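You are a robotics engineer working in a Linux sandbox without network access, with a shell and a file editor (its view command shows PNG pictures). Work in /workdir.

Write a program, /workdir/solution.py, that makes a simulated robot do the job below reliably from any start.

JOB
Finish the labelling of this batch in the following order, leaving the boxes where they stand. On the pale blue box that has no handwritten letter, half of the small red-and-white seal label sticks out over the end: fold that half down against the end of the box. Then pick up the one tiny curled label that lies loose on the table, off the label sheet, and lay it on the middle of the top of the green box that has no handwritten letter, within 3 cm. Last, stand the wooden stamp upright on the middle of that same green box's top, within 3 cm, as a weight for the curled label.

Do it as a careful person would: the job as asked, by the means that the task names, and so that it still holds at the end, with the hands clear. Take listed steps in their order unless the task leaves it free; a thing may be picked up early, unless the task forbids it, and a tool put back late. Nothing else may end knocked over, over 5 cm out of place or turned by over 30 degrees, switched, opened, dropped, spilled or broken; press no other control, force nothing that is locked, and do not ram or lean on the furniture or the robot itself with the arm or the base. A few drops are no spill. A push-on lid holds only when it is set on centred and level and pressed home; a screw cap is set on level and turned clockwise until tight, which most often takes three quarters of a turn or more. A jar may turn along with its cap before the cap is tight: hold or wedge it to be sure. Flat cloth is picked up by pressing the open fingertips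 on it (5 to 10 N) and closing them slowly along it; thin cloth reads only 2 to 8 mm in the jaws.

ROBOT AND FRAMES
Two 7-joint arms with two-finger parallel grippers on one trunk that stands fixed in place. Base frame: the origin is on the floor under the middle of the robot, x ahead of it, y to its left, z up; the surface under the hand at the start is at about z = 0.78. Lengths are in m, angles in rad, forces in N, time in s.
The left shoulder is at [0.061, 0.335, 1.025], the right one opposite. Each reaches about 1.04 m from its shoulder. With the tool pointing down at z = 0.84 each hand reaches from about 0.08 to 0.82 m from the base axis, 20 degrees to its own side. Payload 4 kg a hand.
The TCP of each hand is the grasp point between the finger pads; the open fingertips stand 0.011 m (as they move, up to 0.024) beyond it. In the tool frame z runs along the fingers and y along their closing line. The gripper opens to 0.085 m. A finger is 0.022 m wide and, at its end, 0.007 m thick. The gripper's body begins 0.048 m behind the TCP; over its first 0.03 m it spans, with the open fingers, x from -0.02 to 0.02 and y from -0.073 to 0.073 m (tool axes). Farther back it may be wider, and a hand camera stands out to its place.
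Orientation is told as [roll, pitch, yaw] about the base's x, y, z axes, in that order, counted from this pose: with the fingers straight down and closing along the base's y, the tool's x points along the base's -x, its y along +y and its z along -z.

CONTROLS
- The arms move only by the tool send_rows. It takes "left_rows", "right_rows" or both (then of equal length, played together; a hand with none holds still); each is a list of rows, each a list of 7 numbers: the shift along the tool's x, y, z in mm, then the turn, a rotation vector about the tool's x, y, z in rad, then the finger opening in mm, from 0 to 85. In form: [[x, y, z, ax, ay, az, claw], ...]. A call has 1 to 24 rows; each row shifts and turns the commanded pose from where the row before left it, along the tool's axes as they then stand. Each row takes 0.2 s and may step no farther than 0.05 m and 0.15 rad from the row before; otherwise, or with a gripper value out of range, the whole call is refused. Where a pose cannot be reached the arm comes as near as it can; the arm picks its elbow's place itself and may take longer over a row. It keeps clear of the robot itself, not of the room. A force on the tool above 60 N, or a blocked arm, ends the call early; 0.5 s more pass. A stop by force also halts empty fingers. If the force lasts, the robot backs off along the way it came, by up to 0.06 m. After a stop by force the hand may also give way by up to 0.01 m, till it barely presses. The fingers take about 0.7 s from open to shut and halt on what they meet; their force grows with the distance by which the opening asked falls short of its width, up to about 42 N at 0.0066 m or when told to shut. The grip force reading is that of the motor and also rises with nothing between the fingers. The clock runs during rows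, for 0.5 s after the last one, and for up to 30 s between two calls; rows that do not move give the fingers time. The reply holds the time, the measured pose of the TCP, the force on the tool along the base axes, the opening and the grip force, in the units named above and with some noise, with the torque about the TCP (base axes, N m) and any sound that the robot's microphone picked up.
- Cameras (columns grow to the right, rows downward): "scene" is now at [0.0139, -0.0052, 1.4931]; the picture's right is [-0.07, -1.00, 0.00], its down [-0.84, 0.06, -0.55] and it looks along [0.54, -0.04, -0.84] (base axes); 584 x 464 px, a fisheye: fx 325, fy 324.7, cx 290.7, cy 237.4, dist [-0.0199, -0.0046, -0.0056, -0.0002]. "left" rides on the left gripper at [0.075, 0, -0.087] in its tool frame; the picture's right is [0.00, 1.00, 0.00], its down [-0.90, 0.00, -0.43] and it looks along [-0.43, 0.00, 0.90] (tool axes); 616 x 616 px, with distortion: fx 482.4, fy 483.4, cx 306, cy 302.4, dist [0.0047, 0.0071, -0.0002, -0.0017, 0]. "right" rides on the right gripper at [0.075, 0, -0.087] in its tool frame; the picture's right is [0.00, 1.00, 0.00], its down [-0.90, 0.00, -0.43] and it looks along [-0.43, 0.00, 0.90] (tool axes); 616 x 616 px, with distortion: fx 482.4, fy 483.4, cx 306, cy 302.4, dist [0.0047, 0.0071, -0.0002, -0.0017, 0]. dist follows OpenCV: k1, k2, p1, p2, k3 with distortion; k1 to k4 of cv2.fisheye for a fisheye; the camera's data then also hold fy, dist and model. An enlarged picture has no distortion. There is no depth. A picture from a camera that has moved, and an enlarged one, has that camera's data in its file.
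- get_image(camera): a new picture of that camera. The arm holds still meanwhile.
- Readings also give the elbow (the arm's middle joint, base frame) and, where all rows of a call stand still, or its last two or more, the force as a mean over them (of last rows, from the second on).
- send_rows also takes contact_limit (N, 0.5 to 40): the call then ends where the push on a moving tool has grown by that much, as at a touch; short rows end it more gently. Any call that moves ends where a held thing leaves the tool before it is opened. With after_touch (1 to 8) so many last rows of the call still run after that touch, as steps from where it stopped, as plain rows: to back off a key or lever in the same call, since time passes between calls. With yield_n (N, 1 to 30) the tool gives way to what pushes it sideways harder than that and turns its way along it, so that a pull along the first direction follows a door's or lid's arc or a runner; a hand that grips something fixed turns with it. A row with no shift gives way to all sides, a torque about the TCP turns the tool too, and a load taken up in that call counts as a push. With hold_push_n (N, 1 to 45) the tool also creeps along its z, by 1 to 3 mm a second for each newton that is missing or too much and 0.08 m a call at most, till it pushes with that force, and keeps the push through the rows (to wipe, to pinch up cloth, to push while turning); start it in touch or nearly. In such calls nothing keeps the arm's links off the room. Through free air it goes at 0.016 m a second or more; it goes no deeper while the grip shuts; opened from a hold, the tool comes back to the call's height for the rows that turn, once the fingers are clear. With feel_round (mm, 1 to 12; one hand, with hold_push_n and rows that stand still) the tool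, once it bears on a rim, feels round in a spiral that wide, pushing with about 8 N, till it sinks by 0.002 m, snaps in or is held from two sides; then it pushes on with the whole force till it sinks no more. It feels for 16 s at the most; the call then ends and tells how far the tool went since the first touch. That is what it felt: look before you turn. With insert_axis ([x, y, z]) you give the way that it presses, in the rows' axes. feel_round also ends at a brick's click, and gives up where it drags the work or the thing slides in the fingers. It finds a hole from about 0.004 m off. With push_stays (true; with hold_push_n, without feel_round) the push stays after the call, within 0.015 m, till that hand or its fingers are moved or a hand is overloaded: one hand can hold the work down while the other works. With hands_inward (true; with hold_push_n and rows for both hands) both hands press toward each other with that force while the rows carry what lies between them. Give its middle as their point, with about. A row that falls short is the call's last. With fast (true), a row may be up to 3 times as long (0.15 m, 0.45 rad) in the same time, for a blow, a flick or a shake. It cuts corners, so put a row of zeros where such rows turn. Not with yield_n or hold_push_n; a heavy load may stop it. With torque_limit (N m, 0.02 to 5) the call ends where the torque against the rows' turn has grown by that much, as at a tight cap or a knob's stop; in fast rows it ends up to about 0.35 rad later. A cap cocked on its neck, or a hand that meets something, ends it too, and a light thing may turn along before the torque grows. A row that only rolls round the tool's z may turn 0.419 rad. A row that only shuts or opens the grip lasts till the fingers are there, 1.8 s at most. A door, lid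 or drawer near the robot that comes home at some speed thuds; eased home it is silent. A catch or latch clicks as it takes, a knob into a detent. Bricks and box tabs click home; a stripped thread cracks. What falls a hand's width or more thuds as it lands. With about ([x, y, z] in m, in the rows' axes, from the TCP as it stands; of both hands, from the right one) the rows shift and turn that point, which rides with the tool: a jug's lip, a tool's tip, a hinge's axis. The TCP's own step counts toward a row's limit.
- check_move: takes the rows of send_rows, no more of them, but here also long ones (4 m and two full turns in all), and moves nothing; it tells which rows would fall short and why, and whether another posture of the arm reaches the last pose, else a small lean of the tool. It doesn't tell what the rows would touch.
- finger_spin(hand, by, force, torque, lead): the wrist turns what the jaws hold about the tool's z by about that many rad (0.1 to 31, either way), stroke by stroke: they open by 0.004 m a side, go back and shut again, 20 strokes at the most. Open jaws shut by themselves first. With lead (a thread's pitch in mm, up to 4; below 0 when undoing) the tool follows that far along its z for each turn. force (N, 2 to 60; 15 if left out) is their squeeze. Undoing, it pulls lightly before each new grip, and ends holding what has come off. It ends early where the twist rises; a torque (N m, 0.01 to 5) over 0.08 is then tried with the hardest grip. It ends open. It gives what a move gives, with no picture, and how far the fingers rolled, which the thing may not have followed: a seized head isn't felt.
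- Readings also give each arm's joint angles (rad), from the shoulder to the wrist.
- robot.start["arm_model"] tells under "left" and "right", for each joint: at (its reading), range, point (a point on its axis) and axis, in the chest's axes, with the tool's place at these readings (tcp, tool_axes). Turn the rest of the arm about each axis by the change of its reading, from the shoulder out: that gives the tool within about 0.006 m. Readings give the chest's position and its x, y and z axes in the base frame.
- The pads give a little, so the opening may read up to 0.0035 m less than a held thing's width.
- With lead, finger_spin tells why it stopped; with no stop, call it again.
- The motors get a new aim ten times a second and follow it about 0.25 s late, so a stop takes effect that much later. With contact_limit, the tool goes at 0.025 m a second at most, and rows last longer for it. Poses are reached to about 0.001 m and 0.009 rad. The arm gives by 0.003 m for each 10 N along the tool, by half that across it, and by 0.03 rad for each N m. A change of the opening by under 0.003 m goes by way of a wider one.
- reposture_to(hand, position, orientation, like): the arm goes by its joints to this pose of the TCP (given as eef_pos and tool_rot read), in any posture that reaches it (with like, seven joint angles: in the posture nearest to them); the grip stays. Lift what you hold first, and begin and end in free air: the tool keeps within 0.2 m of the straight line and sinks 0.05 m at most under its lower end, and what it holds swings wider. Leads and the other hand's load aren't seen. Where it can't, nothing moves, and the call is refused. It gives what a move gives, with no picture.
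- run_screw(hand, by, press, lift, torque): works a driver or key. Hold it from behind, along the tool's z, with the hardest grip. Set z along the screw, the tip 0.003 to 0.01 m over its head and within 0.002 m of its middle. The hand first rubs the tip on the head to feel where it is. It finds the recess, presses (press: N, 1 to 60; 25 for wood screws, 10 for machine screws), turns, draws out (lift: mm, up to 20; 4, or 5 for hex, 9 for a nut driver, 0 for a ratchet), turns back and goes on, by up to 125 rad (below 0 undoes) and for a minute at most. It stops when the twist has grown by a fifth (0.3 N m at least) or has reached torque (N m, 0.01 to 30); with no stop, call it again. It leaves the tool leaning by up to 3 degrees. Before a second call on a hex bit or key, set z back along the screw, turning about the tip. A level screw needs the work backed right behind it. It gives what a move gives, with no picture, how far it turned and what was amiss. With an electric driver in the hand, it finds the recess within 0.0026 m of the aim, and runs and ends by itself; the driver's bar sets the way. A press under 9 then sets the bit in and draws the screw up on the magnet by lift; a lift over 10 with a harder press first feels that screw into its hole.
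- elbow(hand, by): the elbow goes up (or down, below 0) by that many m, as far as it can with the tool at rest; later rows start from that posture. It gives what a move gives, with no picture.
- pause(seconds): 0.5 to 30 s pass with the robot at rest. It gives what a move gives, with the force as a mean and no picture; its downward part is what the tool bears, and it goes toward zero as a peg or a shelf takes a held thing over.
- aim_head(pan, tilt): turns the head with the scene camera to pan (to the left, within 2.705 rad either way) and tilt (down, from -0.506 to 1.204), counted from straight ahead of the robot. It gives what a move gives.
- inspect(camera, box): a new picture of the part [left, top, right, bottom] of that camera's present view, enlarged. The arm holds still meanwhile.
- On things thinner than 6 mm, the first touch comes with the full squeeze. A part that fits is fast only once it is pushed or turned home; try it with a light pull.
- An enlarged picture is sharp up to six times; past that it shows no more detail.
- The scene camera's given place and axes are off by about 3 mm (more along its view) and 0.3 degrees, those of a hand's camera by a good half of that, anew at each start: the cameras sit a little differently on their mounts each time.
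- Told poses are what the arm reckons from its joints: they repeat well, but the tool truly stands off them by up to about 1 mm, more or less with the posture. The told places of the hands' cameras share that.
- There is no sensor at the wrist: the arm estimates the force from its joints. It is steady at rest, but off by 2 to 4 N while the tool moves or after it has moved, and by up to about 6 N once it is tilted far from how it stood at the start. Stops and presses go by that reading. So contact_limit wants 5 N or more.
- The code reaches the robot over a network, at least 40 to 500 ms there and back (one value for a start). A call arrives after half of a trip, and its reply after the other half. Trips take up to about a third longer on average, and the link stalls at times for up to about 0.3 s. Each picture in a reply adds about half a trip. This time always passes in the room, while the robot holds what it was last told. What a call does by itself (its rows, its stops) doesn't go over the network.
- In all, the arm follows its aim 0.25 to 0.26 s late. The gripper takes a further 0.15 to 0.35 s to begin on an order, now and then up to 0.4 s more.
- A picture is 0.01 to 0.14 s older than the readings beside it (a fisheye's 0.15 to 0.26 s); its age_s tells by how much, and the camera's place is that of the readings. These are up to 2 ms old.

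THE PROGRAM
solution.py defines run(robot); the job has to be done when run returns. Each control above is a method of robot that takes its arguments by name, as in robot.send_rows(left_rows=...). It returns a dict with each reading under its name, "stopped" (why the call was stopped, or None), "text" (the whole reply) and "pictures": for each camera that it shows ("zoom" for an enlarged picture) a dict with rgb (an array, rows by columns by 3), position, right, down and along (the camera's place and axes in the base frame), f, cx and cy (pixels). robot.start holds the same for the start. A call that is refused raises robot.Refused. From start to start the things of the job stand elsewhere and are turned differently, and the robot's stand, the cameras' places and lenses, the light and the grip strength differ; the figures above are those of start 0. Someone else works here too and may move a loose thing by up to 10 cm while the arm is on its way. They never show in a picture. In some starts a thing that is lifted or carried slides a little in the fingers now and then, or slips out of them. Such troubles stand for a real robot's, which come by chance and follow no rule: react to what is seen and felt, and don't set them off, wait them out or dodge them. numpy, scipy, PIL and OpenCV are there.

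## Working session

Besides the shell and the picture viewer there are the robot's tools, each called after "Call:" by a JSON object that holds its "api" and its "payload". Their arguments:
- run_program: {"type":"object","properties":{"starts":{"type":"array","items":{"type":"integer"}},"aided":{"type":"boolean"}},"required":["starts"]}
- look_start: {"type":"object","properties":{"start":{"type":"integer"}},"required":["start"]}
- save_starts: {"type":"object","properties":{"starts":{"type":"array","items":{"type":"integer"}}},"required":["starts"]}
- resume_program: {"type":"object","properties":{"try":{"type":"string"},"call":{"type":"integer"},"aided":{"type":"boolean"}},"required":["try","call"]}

Start 0 reads:
time_s: 0.0
left_eef_pos: [0.4443, 0.1163, 1.1348]
left_tool_rot: [0.0, 0.002, -0.002]
left_wrist_force: [0.0, 0.0, 0.0]
left_torque: [0.0, 0.0, 0.0]
left_grip_width: 0.0853
left_grip_force: 0.0
left_joint angles: [0.223, 0.337, -0.433, 1.197, 0.138, 1.637, 2.517]
left_elbow: [0.194, 0.3061, 1.4229]
right_eef_pos: [0.4179, -0.1917, 1.0713]
right_tool_rot: [0.001, -0.002, 0.0]
right_wrist_force: [0.0, 0.0, 0.0]
right_torque: [0.0, 0.0, 0.0]
right_grip_width: 0.0853
right_grip_force: 0.0
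right_joint angles: [-0.403, 0.326, -1.045, 1.557, 0.284, 1.421, 2.478]
right_elbow: [0.1759, -0.389, 1.4251]
chest position: [-0.0001, -0.0, 1.0247]
chest axes: [[1.0, 0.0, 0.0], [0.0, 1.0, 0.0], [0.0, 0.0, 1.0]]
head pan, tilt: [-0.075, 0.993]
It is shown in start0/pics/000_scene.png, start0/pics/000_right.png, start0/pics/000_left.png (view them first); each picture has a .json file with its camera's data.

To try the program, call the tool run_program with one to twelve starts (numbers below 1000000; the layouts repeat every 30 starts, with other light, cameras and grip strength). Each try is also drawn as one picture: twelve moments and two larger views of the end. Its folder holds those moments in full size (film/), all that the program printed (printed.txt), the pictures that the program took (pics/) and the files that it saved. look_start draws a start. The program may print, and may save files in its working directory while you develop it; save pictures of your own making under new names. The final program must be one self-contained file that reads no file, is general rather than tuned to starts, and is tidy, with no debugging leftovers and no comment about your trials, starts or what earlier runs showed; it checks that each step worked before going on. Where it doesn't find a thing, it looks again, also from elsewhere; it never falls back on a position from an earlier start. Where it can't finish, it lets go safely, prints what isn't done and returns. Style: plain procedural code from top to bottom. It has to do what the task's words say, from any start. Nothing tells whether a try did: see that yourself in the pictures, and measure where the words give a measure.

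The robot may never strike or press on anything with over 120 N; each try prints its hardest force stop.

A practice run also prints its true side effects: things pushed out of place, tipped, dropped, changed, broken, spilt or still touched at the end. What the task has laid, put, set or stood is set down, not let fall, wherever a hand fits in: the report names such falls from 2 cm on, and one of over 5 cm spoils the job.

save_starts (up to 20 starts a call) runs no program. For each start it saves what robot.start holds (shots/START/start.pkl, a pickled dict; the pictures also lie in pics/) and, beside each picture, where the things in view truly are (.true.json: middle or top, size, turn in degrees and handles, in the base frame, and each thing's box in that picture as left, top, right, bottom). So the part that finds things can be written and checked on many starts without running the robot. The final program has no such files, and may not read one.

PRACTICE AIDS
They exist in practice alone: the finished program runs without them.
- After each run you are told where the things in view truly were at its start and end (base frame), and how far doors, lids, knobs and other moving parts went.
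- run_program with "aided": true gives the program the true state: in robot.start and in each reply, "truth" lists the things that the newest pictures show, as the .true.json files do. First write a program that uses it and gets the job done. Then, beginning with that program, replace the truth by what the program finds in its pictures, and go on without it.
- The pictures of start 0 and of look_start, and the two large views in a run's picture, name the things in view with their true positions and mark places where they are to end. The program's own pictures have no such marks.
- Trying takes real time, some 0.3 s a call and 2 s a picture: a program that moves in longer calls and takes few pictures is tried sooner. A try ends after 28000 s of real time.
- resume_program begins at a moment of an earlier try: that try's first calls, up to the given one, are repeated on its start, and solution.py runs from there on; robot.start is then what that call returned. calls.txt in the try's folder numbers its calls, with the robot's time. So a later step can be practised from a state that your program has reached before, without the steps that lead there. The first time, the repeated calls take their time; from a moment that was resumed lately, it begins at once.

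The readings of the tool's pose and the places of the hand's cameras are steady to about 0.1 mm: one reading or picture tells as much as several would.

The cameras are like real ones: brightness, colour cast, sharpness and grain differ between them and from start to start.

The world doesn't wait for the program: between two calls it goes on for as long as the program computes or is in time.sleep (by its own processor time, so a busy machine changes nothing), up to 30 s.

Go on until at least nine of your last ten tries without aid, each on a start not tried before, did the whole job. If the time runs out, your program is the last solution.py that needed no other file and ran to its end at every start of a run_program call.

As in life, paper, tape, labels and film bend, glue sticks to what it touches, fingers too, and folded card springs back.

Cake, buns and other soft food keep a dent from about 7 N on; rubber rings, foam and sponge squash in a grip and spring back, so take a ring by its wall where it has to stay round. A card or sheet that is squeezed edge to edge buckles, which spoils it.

```bash
cd /workdir; ls -laR . | head -50; cat start0/pics/*.json
```

```text
.:
total 16
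drwxr-xr-x  4 agent agent 4096 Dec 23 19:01 .
drwxr-xr-x 22 root  root  4096 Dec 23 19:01 ..
drwxr-xr-x  2 agent agent 4096 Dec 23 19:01 pics
drwxr-xr-x  3 agent agent 4096 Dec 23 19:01 start0

./pics:
total 8
drwxr-xr-x 2 agent agent 4096 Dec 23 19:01 .
drwxr-xr-x 4 agent agent 4096 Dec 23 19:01 ..

./start0:
total 12
drwxr-xr-x 3 agent agent 4096 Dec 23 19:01 .
drwxr-xr-x 4 agent agent 4096 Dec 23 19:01 ..
drwxr-xr-x 2 agent agent 4096 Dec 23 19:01 pics

./start0/pics:
total 1240
drwxr-xr-x 2 agent agent   4096 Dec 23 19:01 .
drwxr-xr-x 3 agent agent   4096 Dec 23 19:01 ..
-rw-r--r-- 1 agent agent    271 Jan  1  1970 000_left.json
-rw-r--r-- 1 agent agent 437165 Jan  1  1970 000_left.png
-rw-r--r-- 1 agent agent    274 Jan  1  1970 000_right.json
-rw-r--r-- 1 agent agent 393653 Jan  1  1970 000_right.png
-rw-r--r-- 1 agent agent    279 Jan  1  1970 000_scene.json
-rw-r--r-- 1 agent agent 412764 Jan  1  1970 000_scene.png
{"position": [0.3689, 0.1166, 1.2225], "right": [-0.0003, 1.0, 0.0006], "down": [0.9034, 0.0, 0.4289], "along": [0.4289, 0.0007, -0.9034], "f": 482.4, "cx": 306.0, "cy": 302.4, "fy": 483.4, "dist": [0.0047, 0.0071, -0.0002, -0.0017, 0], "model": "radial", "age_s": 0.022}{"position": [0.3428, -0.1923, 1.1579], "right": [-0.0004, 1.0, 0.0018], "down": [0.902, -0.0003, 0.4318], "along": [0.4318, 0.0017, -0.902], "f": 482.4, "cx": 306.0, "cy": 302.4, "fy": 483.4, "dist": [0.0047, 0.0071, -0.0002, -0.0017, 0], "model": "radial", "age_s": 0.025}{"position": [0.0139, -0.0052, 1.4931], "right": [-0.0745, -0.9972, 0.0], "down": [-0.8353, 0.0624, -0.5463], "along": [0.5448, -0.0407, -0.8376], "f": 325.0, "cx": 290.7, "cy": 237.4, "fy": 324.7, "dist": [-0.0199, -0.0046, -0.0056, -0.0002], "model": "fisheye", "age_s": 0.223}
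```

View /workdir/start0/pics/000_scene.png

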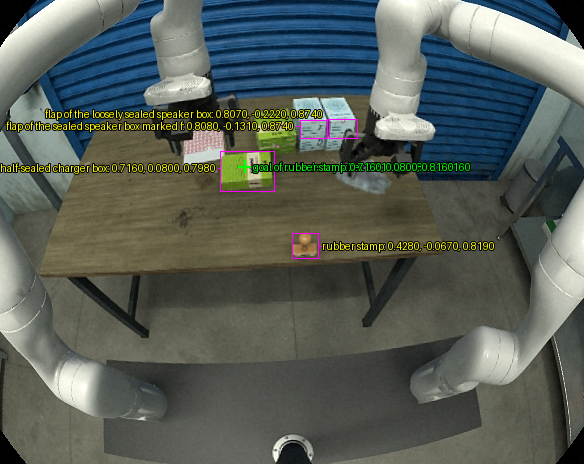

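View /workdir/start0/pics/000_right.png

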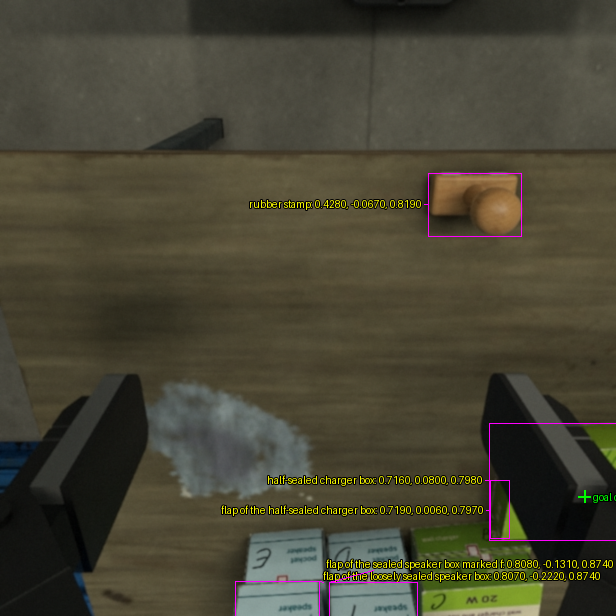

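View /workdir/start0/pics/000_left.png

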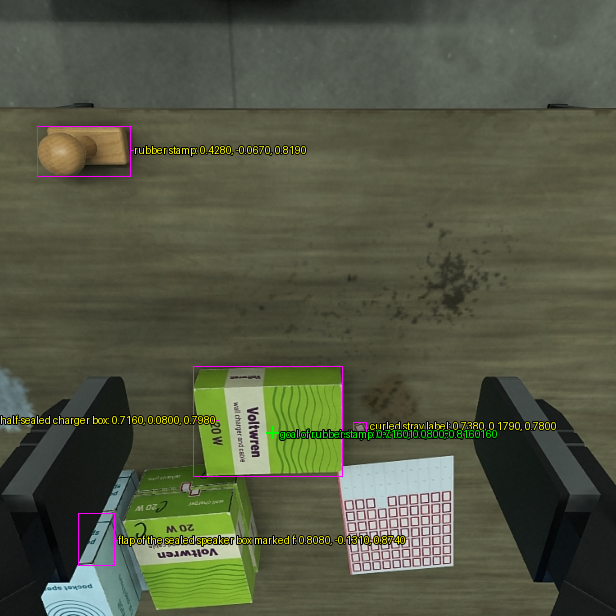

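Call:
{"api": "save_starts", "payload": {"starts": [0,1,2,3,4,5,6,7,8,9,10,11,12,13,14,15,16,17,18,19]}}

```text
shots/0: start.pkl, pics/000_scene.true.json, pics/000_right.true.json, pics/000_left.true.json
shots/1: start.pkl, pics/000_scene.true.json, pics/000_right.true.json, pics/000_left.true.json
shots/2: start.pkl, pics/000_scene.true.json, pics/000_right.true.json, pics/000_left.true.json
shots/3: start.pkl, pics/000_scene.true.json, pics/000_right.true.json, pics/000_left.true.json
shots/4: start.pkl, pics/000_scene.true.json, pics/000_right.true.json, pics/000_left.true.json
shots/5: start.pkl, pics/000_scene.true.json, pics/000_right.true.json, pics/000_left.true.json
shots/6: start.pkl, pics/000_scene.true.json, pics/000_right.true.json, pics/000_left.true.json
shots/7: start.pkl, pics/000_scene.true.json, pics/000_right.true.json, pics/000_left.true.json
shots/8: start.pkl, pics/000_scene.true.json, pics/000_right.true.json, pics/000_left.true.json
shots/9: start.pkl, pics/000_scene.true.json, pics/000_right.true.json, pics/000_left.true.json
shots/10: start.pkl, pics/000_scene.true.json, pics/000_right.true.json, pics/000_left.true.json
shots/11: start.pkl, pics/000_scene.true.json, pics/000_right.true.json, pics/000_left.true.json
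shots/12: start.pkl, pics/000_scene.true.json, pics/000_right.true.json, pics/000_left.true.json
shots/13: start.pkl, pics/000_scene.true.json, pics/000_right.true.json, pics/000_left.true.json
shots/14: start.pkl, pics/000_scene.true.json, pics/000_right.true.json, pics/000_left.true.json
shots/15: start.pkl, pics/000_scene.true.json, pics/000_right.true.json, pics/000_left.true.json
shots/16: start.pkl, pics/000_scene.true.json, pics/000_right.true.json, pics/000_left.true.json
shots/17: start.pkl, pics/000_scene.true.json, pics/000_right.true.json, pics/000_left.true.json
shots/18: start.pkl, pics/000_scene.true.json, pics/000_right.true.json, pics/000_left.true.json
shots/19: start.pkl, pics/000_scene.true.json, pics/000_right.true.json, pics/000_left.true.json
```

Call:
{"api": "look_start", "payload": {"start": 1}}

```text
time_s: 0.0
left_eef_pos: [0.4392, 0.1359, 1.116]
left_tool_rot: [0.0, 0.0, 0.0]
left_wrist_force: [0.0, 0.0, 0.0]
left_torque: [0.0, 0.0, 0.0]
left_grip_width: 0.0851
left_grip_force: 0.0
left_joint angles: [0.075, 0.319, -0.579, 1.304, 0.173, 1.567, 2.512]
left_elbow: [0.1891, 0.327, 1.425]
right_eef_pos: [0.4487, -0.3061, 1.0405]
right_tool_rot: [0.0, 0.0, 0.0]
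right_wrist_force: [0.0, 0.0, 0.0]
right_torque: [0.0, 0.0, 0.0]
right_grip_width: 0.0851
right_grip_force: 0.0
right_joint angles: [-0.819, 0.564, -1.415, 1.613, 0.562, 1.452, 2.499]
right_elbow: [0.202, -0.4978, 1.384]
chest position: [0.0001, 0.0, 1.0249]
chest axes: [[1.0, -0.0002, 0.0], [0.0002, 1.0, 0.0], [0.0, 0.0, 1.0]]
head pan, tilt: [-0.056, 0.73]
pictures: runs/002_start1/pics/000_scene.png, runs/002_start1/pics/000_right.png, runs/002_start1/pics/000_left.png
```

Call:
{"api": "save_starts", "payload": {"starts": [20,21,22,23,24,25,26,27,28,29]}}

```text
shots/20: start.pkl, pics/000_scene.true.json, pics/000_right.true.json, pics/000_left.true.json
shots/21: start.pkl, pics/000_scene.true.json, pics/000_right.true.json, pics/000_left.true.json
shots/22: start.pkl, pics/000_scene.true.json, pics/000_right.true.json, pics/000_left.true.json
shots/23: start.pkl, pics/000_scene.true.json, pics/000_right.true.json, pics/000_left.true.json
shots/24: start.pkl, pics/000_scene.true.json, pics/000_right.true.json, pics/000_left.true.json
shots/25: start.pkl, pics/000_scene.true.json, pics/000_right.true.json, pics/000_left.true.json
shots/26: start.pkl, pics/000_scene.true.json, pics/000_right.true.json, pics/000_left.true.json
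shots/27: start.pkl, pics/000_scene.true.json, pics/000_right.true.json, pics/000_left.true.json
shots/28: start.pkl, pics/000_scene.true.json, pics/000_right.true.json, pics/000_left.true.json
shots/29: start.pkl, pics/000_scene.true.json, pics/000_right.true.json, pics/000_left.true.json
```

```bash
cd /workdir; ls shots/0 shots/0/pics; for f in shots/0/pics/*.true.json; do echo $f; cat $f; echo; done; nproc; free -g; python3 -c "
import pickle
d=pickle.load(open('shots/0/start.pkl','rb'))
for k,v in d.items():
    if k=='pictures':
        for c,p in v.items(): print(c,{a:(b if a!='rgb' else b.shape) for a,b in p.items()})
    else: print(k,repr(v))
"; python3 -c "import cv2,scipy,numpy;print(cv2.__version__,scipy.__version__,numpy.__version__)"; pip list 2>/dev/null
```

```text
shots/0:
pics
start.pkl

shots/0/pics:
000_left.json
000_left.png
000_left.true.json
000_right.json
000_right.png
000_right.true.json
000_scene.json
000_scene.png
000_scene.true.json
shots/0/pics/000_left.true.json
{"time_s": 0.0, "things": [{"name": "curled stray label", "centre": [0.738, 0.179, 0.78], "size": [0.012, 0.009, 0.0], "yaw": 115.0, "tilt": 0, "foot_top_z": [0.78, 0.78], "box": [353, 422, 366, 431]}, {"name": "face of the half-sealed charger box", "top": [0.716, 0.08, 0.816], "size": [0.109, 0.143], "yaw": 2.0}, {"name": "rubber stamp", "centre": [0.428, -0.067, 0.819], "size": [0.062, 0.032, 0.078], "yaw": -90.0, "tilt": 0, "foot_top_z": [0.78, 0.858], "handles": [[0.428, -0.067, 0.841]], "box": [37, 126, 130, 176]}, {"name": "half-sealed charger box", "centre": [0.716, 0.08, 0.798], "size": [0.117, 0.151, 0.035], "yaw": 2.0, "tilt": 0, "foot_top_z": [0.78, 0.816], "box": [193, 366, 342, 476]}, {"name": "flap of the loosely sealed speaker box", "centre": [0.807, -0.222, 0.874],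 "handles": [[0.806, -0.222, 0.9]], "moves": "turns", "axis": [0.09, -1.0, 0.0], "pivot": [0.806, -0.222, 0.842], "now": -0.0, "shut_open": [0.0, 70.0]}, {"name": "flap of the sealed speaker box marked f", "centre": [0.808, -0.131, 0.874], "handles": [[0.807, -0.131, 0.9]], "moves": "turns", "axis": [0.08, -1.0, 0.0], "pivot": [0.807, -0.131, 0.842], "now": -0.0, "shut_open": [0.0, 70.0], "box": [78, 513, 114, 565]}, {"name": "flap of the half-sealed charger box", "centre": [0.719, 0.006, 0.797], "handles": [[0.719, 0.005, 0.783]], "moves": "turns", "axis": [-1.0, -0.03, 0.0], "pivot": [0.719, 0.005, 0.815], "now": 0.0, "shut_open": [0.0, 70.0]}]}
shots/0/pics/000_right.true.json
{"time_s": 0.0, "things": [{"name": "curled stray label", "centre": [0.738, 0.179, 0.78], "size": [0.012, 0.009, 0.0], "yaw": 115.0, "tilt": 0, "foot_top_z": [0.78, 0.78]}, {"name": "face of the half-sealed charger box", "top": [0.716, 0.08, 0.816], "size": [0.109, 0.143], "yaw": 2.0}, {"name": "rubber stamp", "centre": [0.428, -0.067, 0.819], "size": [0.062, 0.032, 0.078], "yaw": -90.0, "tilt": 0, "foot_top_z": [0.78, 0.858], "handles": [[0.428, -0.067, 0.841]], "box": [428, 173, 521, 236]}, {"name": "half-sealed charger box", "centre": [0.716, 0.08, 0.798], "size": [0.117, 0.151, 0.035], "yaw": 2.0, "tilt": 0, "foot_top_z": [0.78, 0.816], "box": [489, 423, 621, 540]}, {"name": "flap of the loosely sealed speaker box", "centre": [0.807, -0.222, 0.874], "handles": [[0.806, -0.222, 0.9]], "moves": "turns", "axis": [0.09, -1.0, 0.0], "pivot": [0.806, -0.222, 0.842], "now": -0.0, "shut_open": [0.0, 70.0], "box": [235, 581, 319, 619]}, {"name": "flap of the sealed speaker box marked f", "centre": [0.808, -0.131, 0.874], "handles": [[0.807, -0.131, 0.9]], "moves": "turns", "axis": [0.08, -1.0, 0.0],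 "pivot": [0.807, -0.131, 0.842], "now": -0.0, "shut_open": [0.0, 70.0], "box": [329, 582, 417, 619]}, {"name": "flap of the half-sealed charger box", "centre": [0.719, 0.006, 0.797], "handles": [[0.719, 0.005, 0.783]], "moves": "turns", "axis": [-1.0, -0.03, 0.0], "pivot": [0.719, 0.005, 0.815], "now": 0.0, "shut_open": [0.0, 70.0], "box": [490, 480, 509, 538]}]}
shots/0/pics/000_scene.true.json
{"time_s": 0.0, "things": [{"name": "curled stray label", "centre": [0.738, 0.179, 0.78], "size": [0.012, 0.009, 0.0], "yaw": 115.0, "tilt": 0, "foot_top_z": [0.78, 0.78]}, {"name": "face of the half-sealed charger box", "top": [0.716, 0.08, 0.816], "size": [0.109, 0.143], "yaw": 2.0}, {"name": "rubber stamp", "centre": [0.428, -0.067, 0.819], "size": [0.062, 0.032, 0.078], "yaw": -90.0, "tilt": 0, "foot_top_z": [0.78, 0.858], "handles": [[0.428, -0.067, 0.841]], "box": [292, 233, 318, 258]}, {"name": "half-sealed charger box", "centre": [0.716, 0.08, 0.798], "size": [0.117, 0.151, 0.035], "yaw": 2.0, "tilt": 0, "foot_top_z": [0.78, 0.816], "box": [220, 151, 274, 191]}, {"name": "flap of the loosely sealed speaker box", "centre": [0.807, -0.222, 0.874], "handles": [[0.806, -0.222, 0.9]], "moves": "turns", "axis": [0.09, -1.0, 0.0], "pivot": [0.806, -0.222, 0.842], "now": -0.0, "shut_open": [0.0, 70.0], "box": [329, 119, 357, 138]}, {"name": "flap of the sealed speaker box marked f", "centre": [0.808, -0.131, 0.874], "handles": [[0.807, -0.131, 0.9]], "moves": "turns", "axis": [0.08, -1.0, 0.0], "pivot": [0.807, -0.131, 0.842], "now": -0.0, "shut_open": [0.0, 70.0], "box": [300, 120, 327, 138]}, {"name": "flap of the half-sealed charger box", "centre": [0.719, 0.006, 0.797], "handles": [[0.719, 0.005, 0.783]], "moves": "turns", "axis": [-1.0, -0.03, 0.0], "pivot": [0.719, 0.005,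 0.815], "now": 0.0, "shut_open": [0.0, 70.0]}]}
2
               total        used        free      shared  buff/cache   available
Mem:               3           0           3           0           0           3
Swap:              0           0           0
stopped None
text 'time_s: 0.0\nleft_eef_pos: [0.4443, 0.1163, 1.1348]\nleft_tool_rot: [0.0, 0.002, -0.002]\nleft_wrist_force: [0.0, 0.0, 0.0]\nleft_torque: [0.0, 0.0, 0.0]\nleft_grip_width: 0.0853\nleft_grip_force: 0.0\nleft_joint angles: [0.223, 0.337, -0.433, 1.197, 0.138, 1.637, 2.517]\nleft_elbow: [0.194, 0.3061, 1.4229]\nright_eef_pos: [0.4179, -0.1917, 1.0713]\nright_tool_rot: [0.001, -0.002, 0.0]\nright_wrist_force: [0.0, 0.0, 0.0]\nright_torque: [0.0, 0.0, 0.0]\nright_grip_width: 0.0853\nright_grip_force: 0.0\nright_joint angles: [-0.403, 0.326, -1.045, 1.557, 0.284, 1.421, 2.478]\nright_elbow: [0.1759, -0.389, 1.4251]\nchest position: [-0.0001, -0.0, 1.0247]\nchest axes: [[1.0, 0.0, 0.0], [0.0, 1.0, 0.0], [0.0, 0.0, 1.0]]\nhead pan, tilt: [-0.075, 0.993]'
time_s 0.0
left_eef_pos [0.4443, 0.1163, 1.1348]
left_tool_rot [0.0, 0.002, -0.002]
left_wrist_force [0.0, 0.0, 0.0]
left_torque [0.0, 0.0, 0.0]
left_grip_width 0.0853
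left_grip_force 0.0
left_joint angles [0.223, 0.337, -0.433, 1.197, 0.138, 1.637, 2.517]
left_elbow [0.194, 0.3061, 1.4229]
right_eef_pos [0.4179, -0.1917, 1.0713]
right_tool_rot [0.001, -0.002, 0.0]
right_wrist_force [0.0, 0.0, 0.0]
right_torque [0.0, 0.0, 0.0]
right_grip_width 0.0853
right_grip_force 0.0
right_joint angles [-0.403, 0.326, -1.045, 1.557, 0.284, 1.421, 2.478]
right_elbow [0.1759, -0.389, 1.4251]
chest position [-0.0001, -0.0, 1.0247]
chest axes [[1.0, 0.0, 0.0], [0.0, 1.0, 0.0], [0.0, 0.0, 1.0]]
head pan, tilt [-0.075, 0.993]
scene {'position': array([ 0.0139, -0.0052,  1.4931]), 'right': array([-0.0745, -0.9972,  0.    ]), 'down': array([-0.8353,  0.0624, -0.5463]), 'along': array([ 0.5448, -0.0407, -0.8376]), 'f': 325.0, 'cx': 290.7, 'cy': 237.4, 'fy': 324.7, 'dist': array([-0.0199, -0.0046, -0.0056, -0.0002]), 'model': 'fisheye', 'age_s': 0.223, 'rgb': (464, 584, 3)}
right {'position': array([ 0.3428, -0.1923,  1.1579]), 'right': array([-4.0e-04,  1.0e+00,  1.8e-03]), 'down': array([ 9.020e-01, -3.000e-04,  4.318e-01]), 'along': array([ 0.4318,  0.0017, -0.902 ]), 'f': 482.4, 'cx': 306.0, 'cy': 302.4, 'fy': 483.4, 'dist': array([ 0.0047,  0.0071, -0.0002, -0.0017,  0.    ]), 'model': 'radial', 'age_s': 0.025, 'rgb': (616, 616, 3)}
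left {'position': array([0.3689, 0.1166, 1.2225]), 'right': array([-3.e-04,  1.e+00,  6.e-04]), 'down': array([0.9034, 0.    , 0.4289]), 'along': array([ 4.289e-01,  7.000e-04, -9.034e-01]), 'f': 482.4, 'cx': 306.0, 'cy': 302.4, 'fy': 483.4, 'dist': array([ 0.0047,  0.0071, -0.0002, -0.0017,  0.    ]), 'model': 'radial', 'age_s': 0.022, 'rgb': (616, 616, 3)}
arm_model {'left': {'at': [0.22358, 0.3365, -0.43267, 1.19764, 0.1384, 1.63677, 2.51694], 'range': [[-3.05433, 3.05433], [-2.19911, 2.19911], [-3.05433, 3.05433], [0.03491, 2.53073], [-3.05433, 3.05433], [-2.04204, 2.04204], [-3.05433, 3.05433]], 'point': [[0.06, 0.33, -0.1284], [0.0612, 0.3352, 0.0], [0.1303, 0.3261, 0.1986], [0.1943, 0.3056, 0.3981], [0.3592, 0.1787, 0.4125], [0.4447, 0.1167, 0.4194], [0.4445, 0.1165, 0.252]], 'axis': [[0.0, 0.0, -1.0], [0.2217, 0.9751, 0.0], [0.3219, -0.0732, 0.9439], [0.5872, 0.7975, -0.1384], [0.8089, -0.5843, 0.0651], [0.5856, 0.8106, -0.0008], [-0.0011, -0.0002, -1.0]], 'slides': [False, False, False, False, False, False, False], 'tcp': [0.4443, 0.1165, 0.1099], 'tool_axes': [[-1.0, 0.001, 0.0011], [0.001, 1.0, -0.0002], [-0.0011, -0.0002, -1.0]]}, 'right': {'at': [-0.4023, 0.32603, -1.04598, 1.55666, 0.28431, 1.42087, 2.47802], 'range': [[-3.05433, 3.05433], [-2.19911, 2.19911], [-3.05433, 3.05433], [0.03491, 2.53073], [-3.05433, 3.05433], [-2.04204, 2.04204], [-3.05433, 3.05433]], 'point': [[0.06, -0.33, -0.1284], [0.0579, -0.3349, 0.0], [0.1174, -0.3672, 0.1993], [0.1759, -0.3886, 0.4004], [0.3348, -0.2568, 0.3715], [0.4173, -0.1922, 0.3559], [0.4175, -0.1918, 0.1884]], 'axis': [[0.0, 0.0, 1.0], [0.3916, 0.9202, 0.0], [-0.2947, 0.1254, -0.9473], [-0.5581, 0.7821, 0.2772], [-0.7797, -0.6086, 0.147], [-0.6153, 0.7883, -0.0002], [-0.002, -0.0013, 1.0]], 'slides': [False, False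, False, False, False, False, False], 'tcp': [0.4178, -0.1916, 0.0464], 'tool_axes': [[-1.0, 0.0008, -0.002], [0.0008, 1.0, 0.0013], [0.002, 0.0013, -1.0]]}}
4.12.0 1.16.1 2.3.5
```

```bash
cd /workdir; cat > /tmp/t.py <<'E'
import json,pickle
for s in range(30):
    th={}
    for c in ['scene','left','right']:
        for t in json.load(open(f'shots/{s}/pics/000_{c}.true.json'))['things']:
            th.setdefault(t['name'],t)
    d=pickle.load(open(f'shots/{s}/start.pkl','rb'))
    print(s, d['left_eef_pos'],d['right_eef_pos'],d['head pan, tilt'], d['chest position'])
    for n,t in th.items():
        print('    ',n,t.get('centre',t.get('top')),t.get('size'),t.get('yaw'),t.get('axis'),t.get('pivot'))
E
python3 /tmp/t.py | head -130
```

```text
0 [0.4443, 0.1163, 1.1348] [0.4179, -0.1917, 1.0713] [-0.075, 0.993] [-0.0001, -0.0, 1.0247]
     curled stray label [0.738, 0.179, 0.78] [0.012, 0.009, 0.0] 115.0 None None
     face of the half-sealed charger box [0.716, 0.08, 0.816] [0.109, 0.143] 2.0 None None
     rubber stamp [0.428, -0.067, 0.819] [0.062, 0.032, 0.078] -90.0 None None
     half-sealed charger box [0.716, 0.08, 0.798] [0.117, 0.151, 0.035] 2.0 None None
     flap of the loosely sealed speaker box [0.807, -0.222, 0.874] None None [0.09, -1.0, 0.0] [0.806, -0.222, 0.842]
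     flap of the sealed speaker box marked f [0.808, -0.131, 0.874] None None [0.08, -1.0, 0.0] [0.807, -0.131, 0.842]
     flap of the half-sealed charger box [0.719, 0.006, 0.797] None None [-1.0, -0.03, 0.0] [0.719, 0.005, 0.815]
1 [0.4392, 0.1359, 1.116] [0.4487, -0.3061, 1.0405] [-0.056, 0.73] [0.0001, 0.0, 1.0249]
     seal end of the loosely sealed speaker box [0.657, -0.271, 0.907] None None [-0.09, 1.0, 0.0] [0.656, -0.271, 0.903]
     curled stray label [0.588, 0.128, 0.78] [0.012, 0.009, 0.0] 115.0 None None
     face of the half-sealed charger box [0.566, 0.03, 0.816] [0.109, 0.143] 2.0 None None
     rubber stamp [0.377, 0.02, 0.819] [0.062, 0.032, 0.078] -90.0 None None
     seal label [0.655, -0.271, 0.899] [0.012, 0.009, 0.0] 95.0 None None
     flap of the loosely sealed speaker box [0.657, -0.272, 0.874] None None [0.09, -1.0, 0.0] [0.656, -0.272, 0.842]
     seal end of the sealed speaker box marked f [0.661, -0.182, 0.903] None None [-0.08, 1.0, 0.0] [0.657, -0.182, 0.903]
     flap of the sealed speaker box marked f [0.658, -0.181, 0.874] None None [0.08, -1.0, 0.0] [0.657, -0.181, 0.842]
     flap of the sealed speaker box marked e [0.658, -0.266, 0.812] None None [0.1, -0.99, 0.0] [0.658, -0.267, 0.78]
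     loosely sealed speaker box [0.722, -0.266, 0.872] [0.083, 0.133, 0.061] -85.0 None None
     pocket speaker [0.728, -0.266, 0.867] [0.068, 0.108, 0.046] -85.0 None None
     flap of the sealed speaker box marked d [0.659, -0.18, 0.812] None None [0.13, -0.99, 0.0] [0.658, -0.18, 0.78]
     rear flap of the half-sealed charger box [0.563, 0.104, 0.796] None None [1.0, 0.03, 0.0] [0.563, 0.105, 0.815]
2 [0.4067, 0.2154, 1.1329] [0.4289, -0.1666, 1.1119] [0.208, 0.497] [-0.0001, 0.0001, 1.0247]
     seal end of the loosely sealed speaker box [0.807, -0.121, 0.907] None None [-0.09, 1.0, 0.0] [0.806, -0.121, 0.903]
     curled stray label [0.738, 0.279, 0.78] [0.012, 0.009, 0.0] 115.0 None None
     face of the half-sealed charger box [0.716, 0.18, 0.816] [0.109, 0.143] 2.0 None None
     rubber stamp [0.732, -0.07, 0.819] [0.062, 0.032, 0.078] -90.0 None None
     seal label [0.805, -0.121, 0.899] [0.012, 0.009, 0.0] 95.0 None None
     flap of the loosely sealed speaker box [0.807, -0.122, 0.874] None None [0.09, -1.0, 0.0] [0.806, -0.122, 0.842]
3 [0.4317, 0.1581, 1.0935] [0.3954, -0.2352, 1.1064] [-0.035, 1.201] [0.0001, 0.0002, 1.0249]
     seal end of the loosely sealed speaker box [0.707, -0.221, 0.907] None None [-0.09, 1.0, 0.0] [0.706, -0.221, 0.903]
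     curled stray label [0.638, 0.178, 0.78] [0.012, 0.009, 0.0] 115.0 None None
     face of the half-sealed charger box [0.616, 0.08, 0.816] [0.109, 0.143] 2.0 None None
     rubber stamp [0.502, 0.075, 0.819] [0.062, 0.032, 0.078] -90.0 None None
     rear flap of the half-sealed charger box [0.613, 0.154, 0.796] None None [1.0, 0.03, 0.0] [0.613, 0.155, 0.815]
     half-sealed charger box [0.616, 0.08, 0.798] [0.117, 0.151, 0.035] 2.0 None None
     seal label [0.705, -0.221, 0.899] [0.012, 0.009, 0.0] 95.0 None None
     curled stray label end [0.644, 0.181, 0.784] None None [-0.42, 0.91, 0.0] [0.642, 0.18, 0.78]
     flap of the half-sealed charger box [0.619, 0.006, 0.797] None None [-1.0, -0.03, 0.0] [0.619, 0.005, 0.815]
     flap of the loosely sealed speaker box [0.707, -0.222, 0.874] None None [0.09, -1.0, 0.0] [0.706, -0.222, 0.842]
     seal end of the sealed speaker box marked f [0.711, -0.132, 0.903] None None [-0.08, 1.0, 0.0] [0.707, -0.132, 0.903]
     flap of the sealed speaker box marked f [0.708, -0.131, 0.874] None None [0.08, -1.0, 0.0] [0.707, -0.131, 0.842]
4 [0.4568, 0.0556, 1.148] [0.452, -0.3015, 1.0983] [-0.457, 0.803] [0.0001, -0.0, 1.0248]
     seal end of the loosely sealed speaker box [0.807, -0.271, 0.907] None None [-0.09, 1.0, 0.0] [0.806, -0.271, 0.903]
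     curled stray label [0.738, 0.128, 0.78] [0.012, 0.009, 0.0] 115.0 None None
     face of the half-sealed charger box [0.716, 0.03, 0.816] [0.109, 0.143] 2.0 None None
     rubber stamp [0.522, -0.383, 0.819] [0.062, 0.032, 0.078] -90.0 None None
     seal label [0.805, -0.271, 0.899] [0.012, 0.009, 0.0] 95.0 None None
     flap of the loosely sealed speaker box [0.807, -0.272, 0.874] None None [0.09, -1.0, 0.0] [0.806, -0.272, 0.842]
     seal end of the sealed speaker box marked f [0.811, -0.182, 0.903] None None [-0.08, 1.0, 0.0] [0.807, -0.182, 0.903]
     half-sealed charger box [0.716, 0.03, 0.798] [0.117, 0.151, 0.035] 2.0 None None
     flap of the sealed speaker box marked f [0.808, -0.181, 0.874] None None [0.08, -1.0, 0.0] [0.807, -0.181, 0.842]
     flap of the half-sealed charger box [0.719, -0.044, 0.797] None None [-1.0, -0.03, 0.0] [0.719, -0.045, 0.815]
5 [0.5411, 0.048, 1.0886] [0.3863, -0.2497, 1.1314] [-0.283, 0.838] [-0.0001, 0.0001, 1.0248]
     seal end of the loosely sealed speaker box [0.807, -0.321, 0.907] None None [-0.09, 1.0, 0.0] [0.806, -0.321, 0.903]
     curled stray label [0.738, 0.078, 0.78] [0.012, 0.009, 0.0] 115.0 None None
     face of the half-sealed charger box [0.716, -0.02, 0.816] [0.109, 0.143] 2.0 None None
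     rubber stamp [0.501, -0.324, 0.819] [0.062, 0.032, 0.078] -90.0 None None
     half-sealed charger box [0.716, -0.02, 0.798] [0.117, 0.151, 0.035] 2.0 None None
     curled stray label end [0.744, 0.081, 0.784] None None [-0.42, 0.91, 0.0] [0.742, 0.08, 0.78]
     flap of the half-sealed charger box [0.719, -0.094, 0.797] None None [-1.0, -0.03, 0.0] [0.719, -0.095, 0.815]
     seal label [0.721, -0.096, 0.785] [0.012, 0.009, 0.0] 2.0 None None
     flap of the sealed charger box marked c [0.802, -0.122, 0.832] None None [-0.11, 0.99, 0.0] [0.801, -0.122, 0.851]
     seal end of the sealed charger box marked b [0.801, -0.119, 0.816] None None [-0.12, 0.99, 0.0] [0.796, -0.119, 0.815]
     label sheet [0.806, 0.125, 0.78] [0.14, 0.033, 0.0] -83.0 None None
     flap of the sealed charger box marked b [0.798, -0.119, 0.799] None None [0.12, -0.99, 0.0] [0.797, -0.119, 0.78]
     seal end of the sealed speaker box marked f [0.811, -0.232, 0.903] None None [-0.08, 1.0, 0.0] [0.807, -0.232, 0.903]
6 [0.4502, 0.0935, 1.038] [0.4373, -0.3225, 1.0872] [-0.173, 1.103] [-0.0001, -0.0, 1.0248]
     seal end of the loosely sealed speaker box [0.807, -0.321, 0.907] None None [-0.09, 1.0, 0.0] [0.806, -0.321, 0.903]
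     curled stray label [0.738, 0.078, 0.78] [0.012, 0.009, 0.0] 115.0 None None
     face of the half-sealed charger box [0.716, -0.02, 0.816] [0.109, 0.143] 2.0 None None
     rubber stamp [0.462, -0.06, 0.819] [0.062, 0.032, 0.078] -90.0 None None
     rear flap of the half-sealed charger box [0.713, 0.054, 0.796] None None [1.0, 0.03, 0.0] [0.713, 0.055, 0.815]
     half-sealed charger box [0.716, -0.02, 0.798] [0.117, 0.151, 0.035] 2.0 None None
     curled stray label end [0.744, 0.081, 0.784] None None [-0.42, 0.91, 0.0] [0.742, 0.08, 0.78]
     seal label [0.805, -0.321, 0.899] [0.012, 0.009, 0.0] 95.0 None None
     flap of the loosely sealed speaker box [0.807, -0.322, 0.874] None None [0.09, -1.0, 0.0] [0.806, -0.322, 0.842]
     flap of the sealed speaker box marked f [0.808, -0.231, 0.874] None None [0.08, -1.0, 0.0] [0.807, -0.231, 0.842]
     label sheet [0.806, 0.125, 0.78] [0.14, 0.033, 0.0] -83.0 None None
7 [0.4514, 0.088, 1.0395] [0.4897, -0.3924, 1.0498] [-0.005, 0.934] [0.0, 0.0, 1.0248]
     seal end of the loosely sealed speaker box [0.657, -0.321, 0.907] None None [-0.09, 1.0, 0.0] [0.656, -0.321, 0.903]
     curled stray label [0.588, 0.079, 0.78] [0.012, 0.009, 0.0] 115.0 None None
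     face of the half-sealed charger box [0.566, -0.02, 0.816] [0.109, 0.143] 2.0 None None
     rubber stamp [0.335, -0.109, 0.819] [0.062, 0.032, 0.078] -90.0 None None
     seal label [0.655, -0.321, 0.899] [0.012, 0.009, 0.0] 95.0 None None
     flap of the loosely sealed speaker box [0.657, -0.322, 0.874] None None [0.09, -1.0, 0.0] [0.656, -0.322, 0.842]
     rear flap of the half-sealed charger box [0.563, 0.054, 0.796] None None [1.0, 0.03, 0.0] [0.563, 0.055, 0.815]
     half-sealed charger box [0.566, -0.02, 0.798] [0.117, 0.151, 0.035] 2.0 None None
     flap of the sealed speaker box marked f [0.658, -0.231, 0.874] None None [0.08, -1.0, 0.0] [0.657, -0.231, 0.842]
     curled stray label end [0.594, 0.081, 0.784] None None [-0.42, 0.91, 0.0] [0.592, 0.08, 0.78]
     flap of the sealed speaker box marked e [0.658, -0.316, 0.812] None None [0.1, -0.99, 0.0] [0.658, -0.316, 0.78]
     loosely sealed speaker box [0.722, -0.316, 0.872] [0.083, 0.133, 0.061] -85.0 None None
     pocket speaker [0.728, -0.316, 0.867] [0.068, 0.108, 0.046] -85.0 None None
     label sheet [0.656, 0.125, 0.78] [0.14, 0.033, 0.0] -83.0 None None
     flap of the sealed speaker box marked d [0.659, -0.23, 0.812] None None [0.13, -0.99, 0.0] [0.658, -0.23, 0.78]
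8 [0.3695, 0.0726, 1.135] [0.4556, -0.3739, 1.1426] [-0.452, 0.838] [-0.0001, -0.0002, 1.0246]
     seal end of the loosely sealed speaker box [0.757, -0.321, 0.907] None None [-0.09, 1.0, 0.0] [0.756, -0.321, 0.903]
     curled stray label [0.688, 0.078, 0.78] [0.012, 0.009, 0.0] 115.0 None None
     face of the half-sealed charger box [0.666, -0.02, 0.816] [0.109, 0.143] 2.0 None None
     rubber stamp [0.596, -0.236, 0.819] [0.062, 0.032, 0.078] -90.0 None None
     seal label [0.755, -0.321, 0.899] [0.012, 0.009, 0.0] 95.0 None None
     flap of the loosely sealed speaker box [0.757, -0.322, 0.874] None None [0.09, -1.0, 0.0] [0.756, -0.322, 0.842]
     seal end of the sealed speaker box marked f [0.761, -0.232, 0.903] None None [-0.08, 1.0, 0.0] [0.757, -0.232, 0.903]
     flap of the sealed speaker box marked f [0.758, -0.231, 0.874] None None [0.08, -1.0, 0.0] [0.757, -0.231, 0.842]
     rear flap of the half-sealed charger box [0.663, 0.054, 0.796] None None [1.0, 0.03, 0.0] [0.663, 0.055, 0.815]
9 [0.4127, 0.2023, 1.1146] [0.4777, -0.2598, 1.0575] [-0.457, 1.201] [-0.0002, 0.0001, 1.0249]
     curled stray label [0.738, 0.228, 0.78] [0.012, 0.009, 0.0] 115.0 None None
     face of the half-sealed charger box [0.716, 0.13, 0.816] [0.109, 0.143] 2.0 None None
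     rubber stamp [0.429, -0.193, 0.819] [0.062, 0.032, 0.078] -90.0 None None
     seal label [0.805, -0.171, 0.899] [0.012, 0.009, 0.0] 95.0 None None
     flap of the loosely sealed speaker box [0.807, -0.172, 0.874] None None [0.09, -1.0, 0.0] [0.806, -0.172, 0.842]
     flap of the sealed speaker box marked f [0.808, -0.081, 0.874] None None [0.08, -1.0, 0.0] [0.807, -0.081, 0.842]
     flap of the sealed speaker box marked e [0.808, -0.166, 0.812] None None [0.1, -0.99, 0.0] [0.808, -0.167, 0.78]
     rear flap of the half-sealed charger box [0.713, 0.204, 0.796] None None [1.0, 0.03, 0.0] [0.713, 0.205, 0.815]
     half-sealed charger box [0.716, 0.13, 0.798] [0.117, 0.151, 0.035] 2.0 None None
     flap of the sealed speaker box marked d [0.809, -0.08, 0.812] None None [0.13, -0.99, 0.0] [0.808, -0.08, 0.78]
10 [0.4388, 0.1383, 1.1253] [0.4828, -0.2494, 1.0683] [-0.323, 0.449] [-0.0001, -0.0001, 1.0246]
     seal end of the loosely sealed speaker box [0.807, -0.271, 0.907] None None [-0.09, 1.0, 0.0] [0.806, -0.271, 0.903]
     curled stray label [0.738, 0.128, 0.78] [0.012, 0.009, 0.0] 115.0 None None
     face of the half-sealed charger box [0.716, 0.03, 0.816] [0.109, 0.143] 2.0 None None
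     rubber stamp [0.757, -0.223, 0.819] [0.062, 0.032, 0.078] -90.0 None None
     seal label [0.805, -0.271, 0.899] [0.012, 0.009, 0.0] 95.0 None None
     seal end of the sealed speaker box marked f [0.811, -0.182, 0.903] None None [-0.08, 1.0, 0.0] [0.807, -0.182, 0.903]
     flap of the loosely sealed speaker box [0.807, -0.272, 0.874] None None [0.09, -1.0, 0.0] [0.806, -0.272, 0.842]
     flap of the sealed speaker box marked f [0.808, -0.181, 0.874] None None [0.08, -1.0, 0.0] [0.807, -0.181, 0.842]
     flap of the sealed speaker box marked e [0.808, -0.266, 0.812] None None [0.1, -0.99, 0.0] [0.808, -0.267, 0.78]
     flap of the half-sealed charger box [0.719, -0.044, 0.797] None None [-1.0, -0.03, 0.0] [0.719, -0.045, 0.815]
     flap of the sealed speaker box marked d [0.809, -0.18, 0.812] None None [0.13, -0.99, 0.0] [0.808, -0.18, 0.78]
     rear flap of the half-sealed charger box [0.713, 0.104, 0.796] None None [1.0, 0.03, 0.0] [0.713, 0.105, 0.815]
     flap of the sealed charger box marked c [0.802, -0.072, 0.832] None None [-0.11, 0.99, 0.0] [0.801, -0.072, 0.851]Traceback (most recent call last):
  File "/tmp/t.py", line 10, in <module>
    print('    ',n,t.get('centre',t.get('top')),t.get('size'),t.get('yaw'),t.get('axis'),t.get('pivot'))
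    ~~~~~^^^^^^^^^^^^^^^^^^^^^^^^^^^^^^^^^^^^^^^^^^^^^^^^^^^^^^^^^^^^^^^^^^^^^^^^^^^^^^^^^^^^^^^^^^^^^^^
BrokenPipeError: [Errno 32] Broken pipe
```

```bash
cd /workdir; mkdir -p v; cat > /tmp/m.py <<'E'
import cv2,numpy as np
for k in range(3):
    ims=[]
    for s in range(k*10,k*10+10):
        im=cv2.imread(f'shots/{s}/pics/000_scene.png')
        cv2.putText(im,str(s),(10,30),0,1,(0,255,255),2)
        ims.append(im)
    ims+= [ims[0]*0]*2
    cv2.imwrite(f'v/scene{k}.png',np.vstack([np.hstack(ims[i*3:i*3+3]) for i in range(4)]))
E
python3 /tmp/m.py
```

```text
(no output)
```

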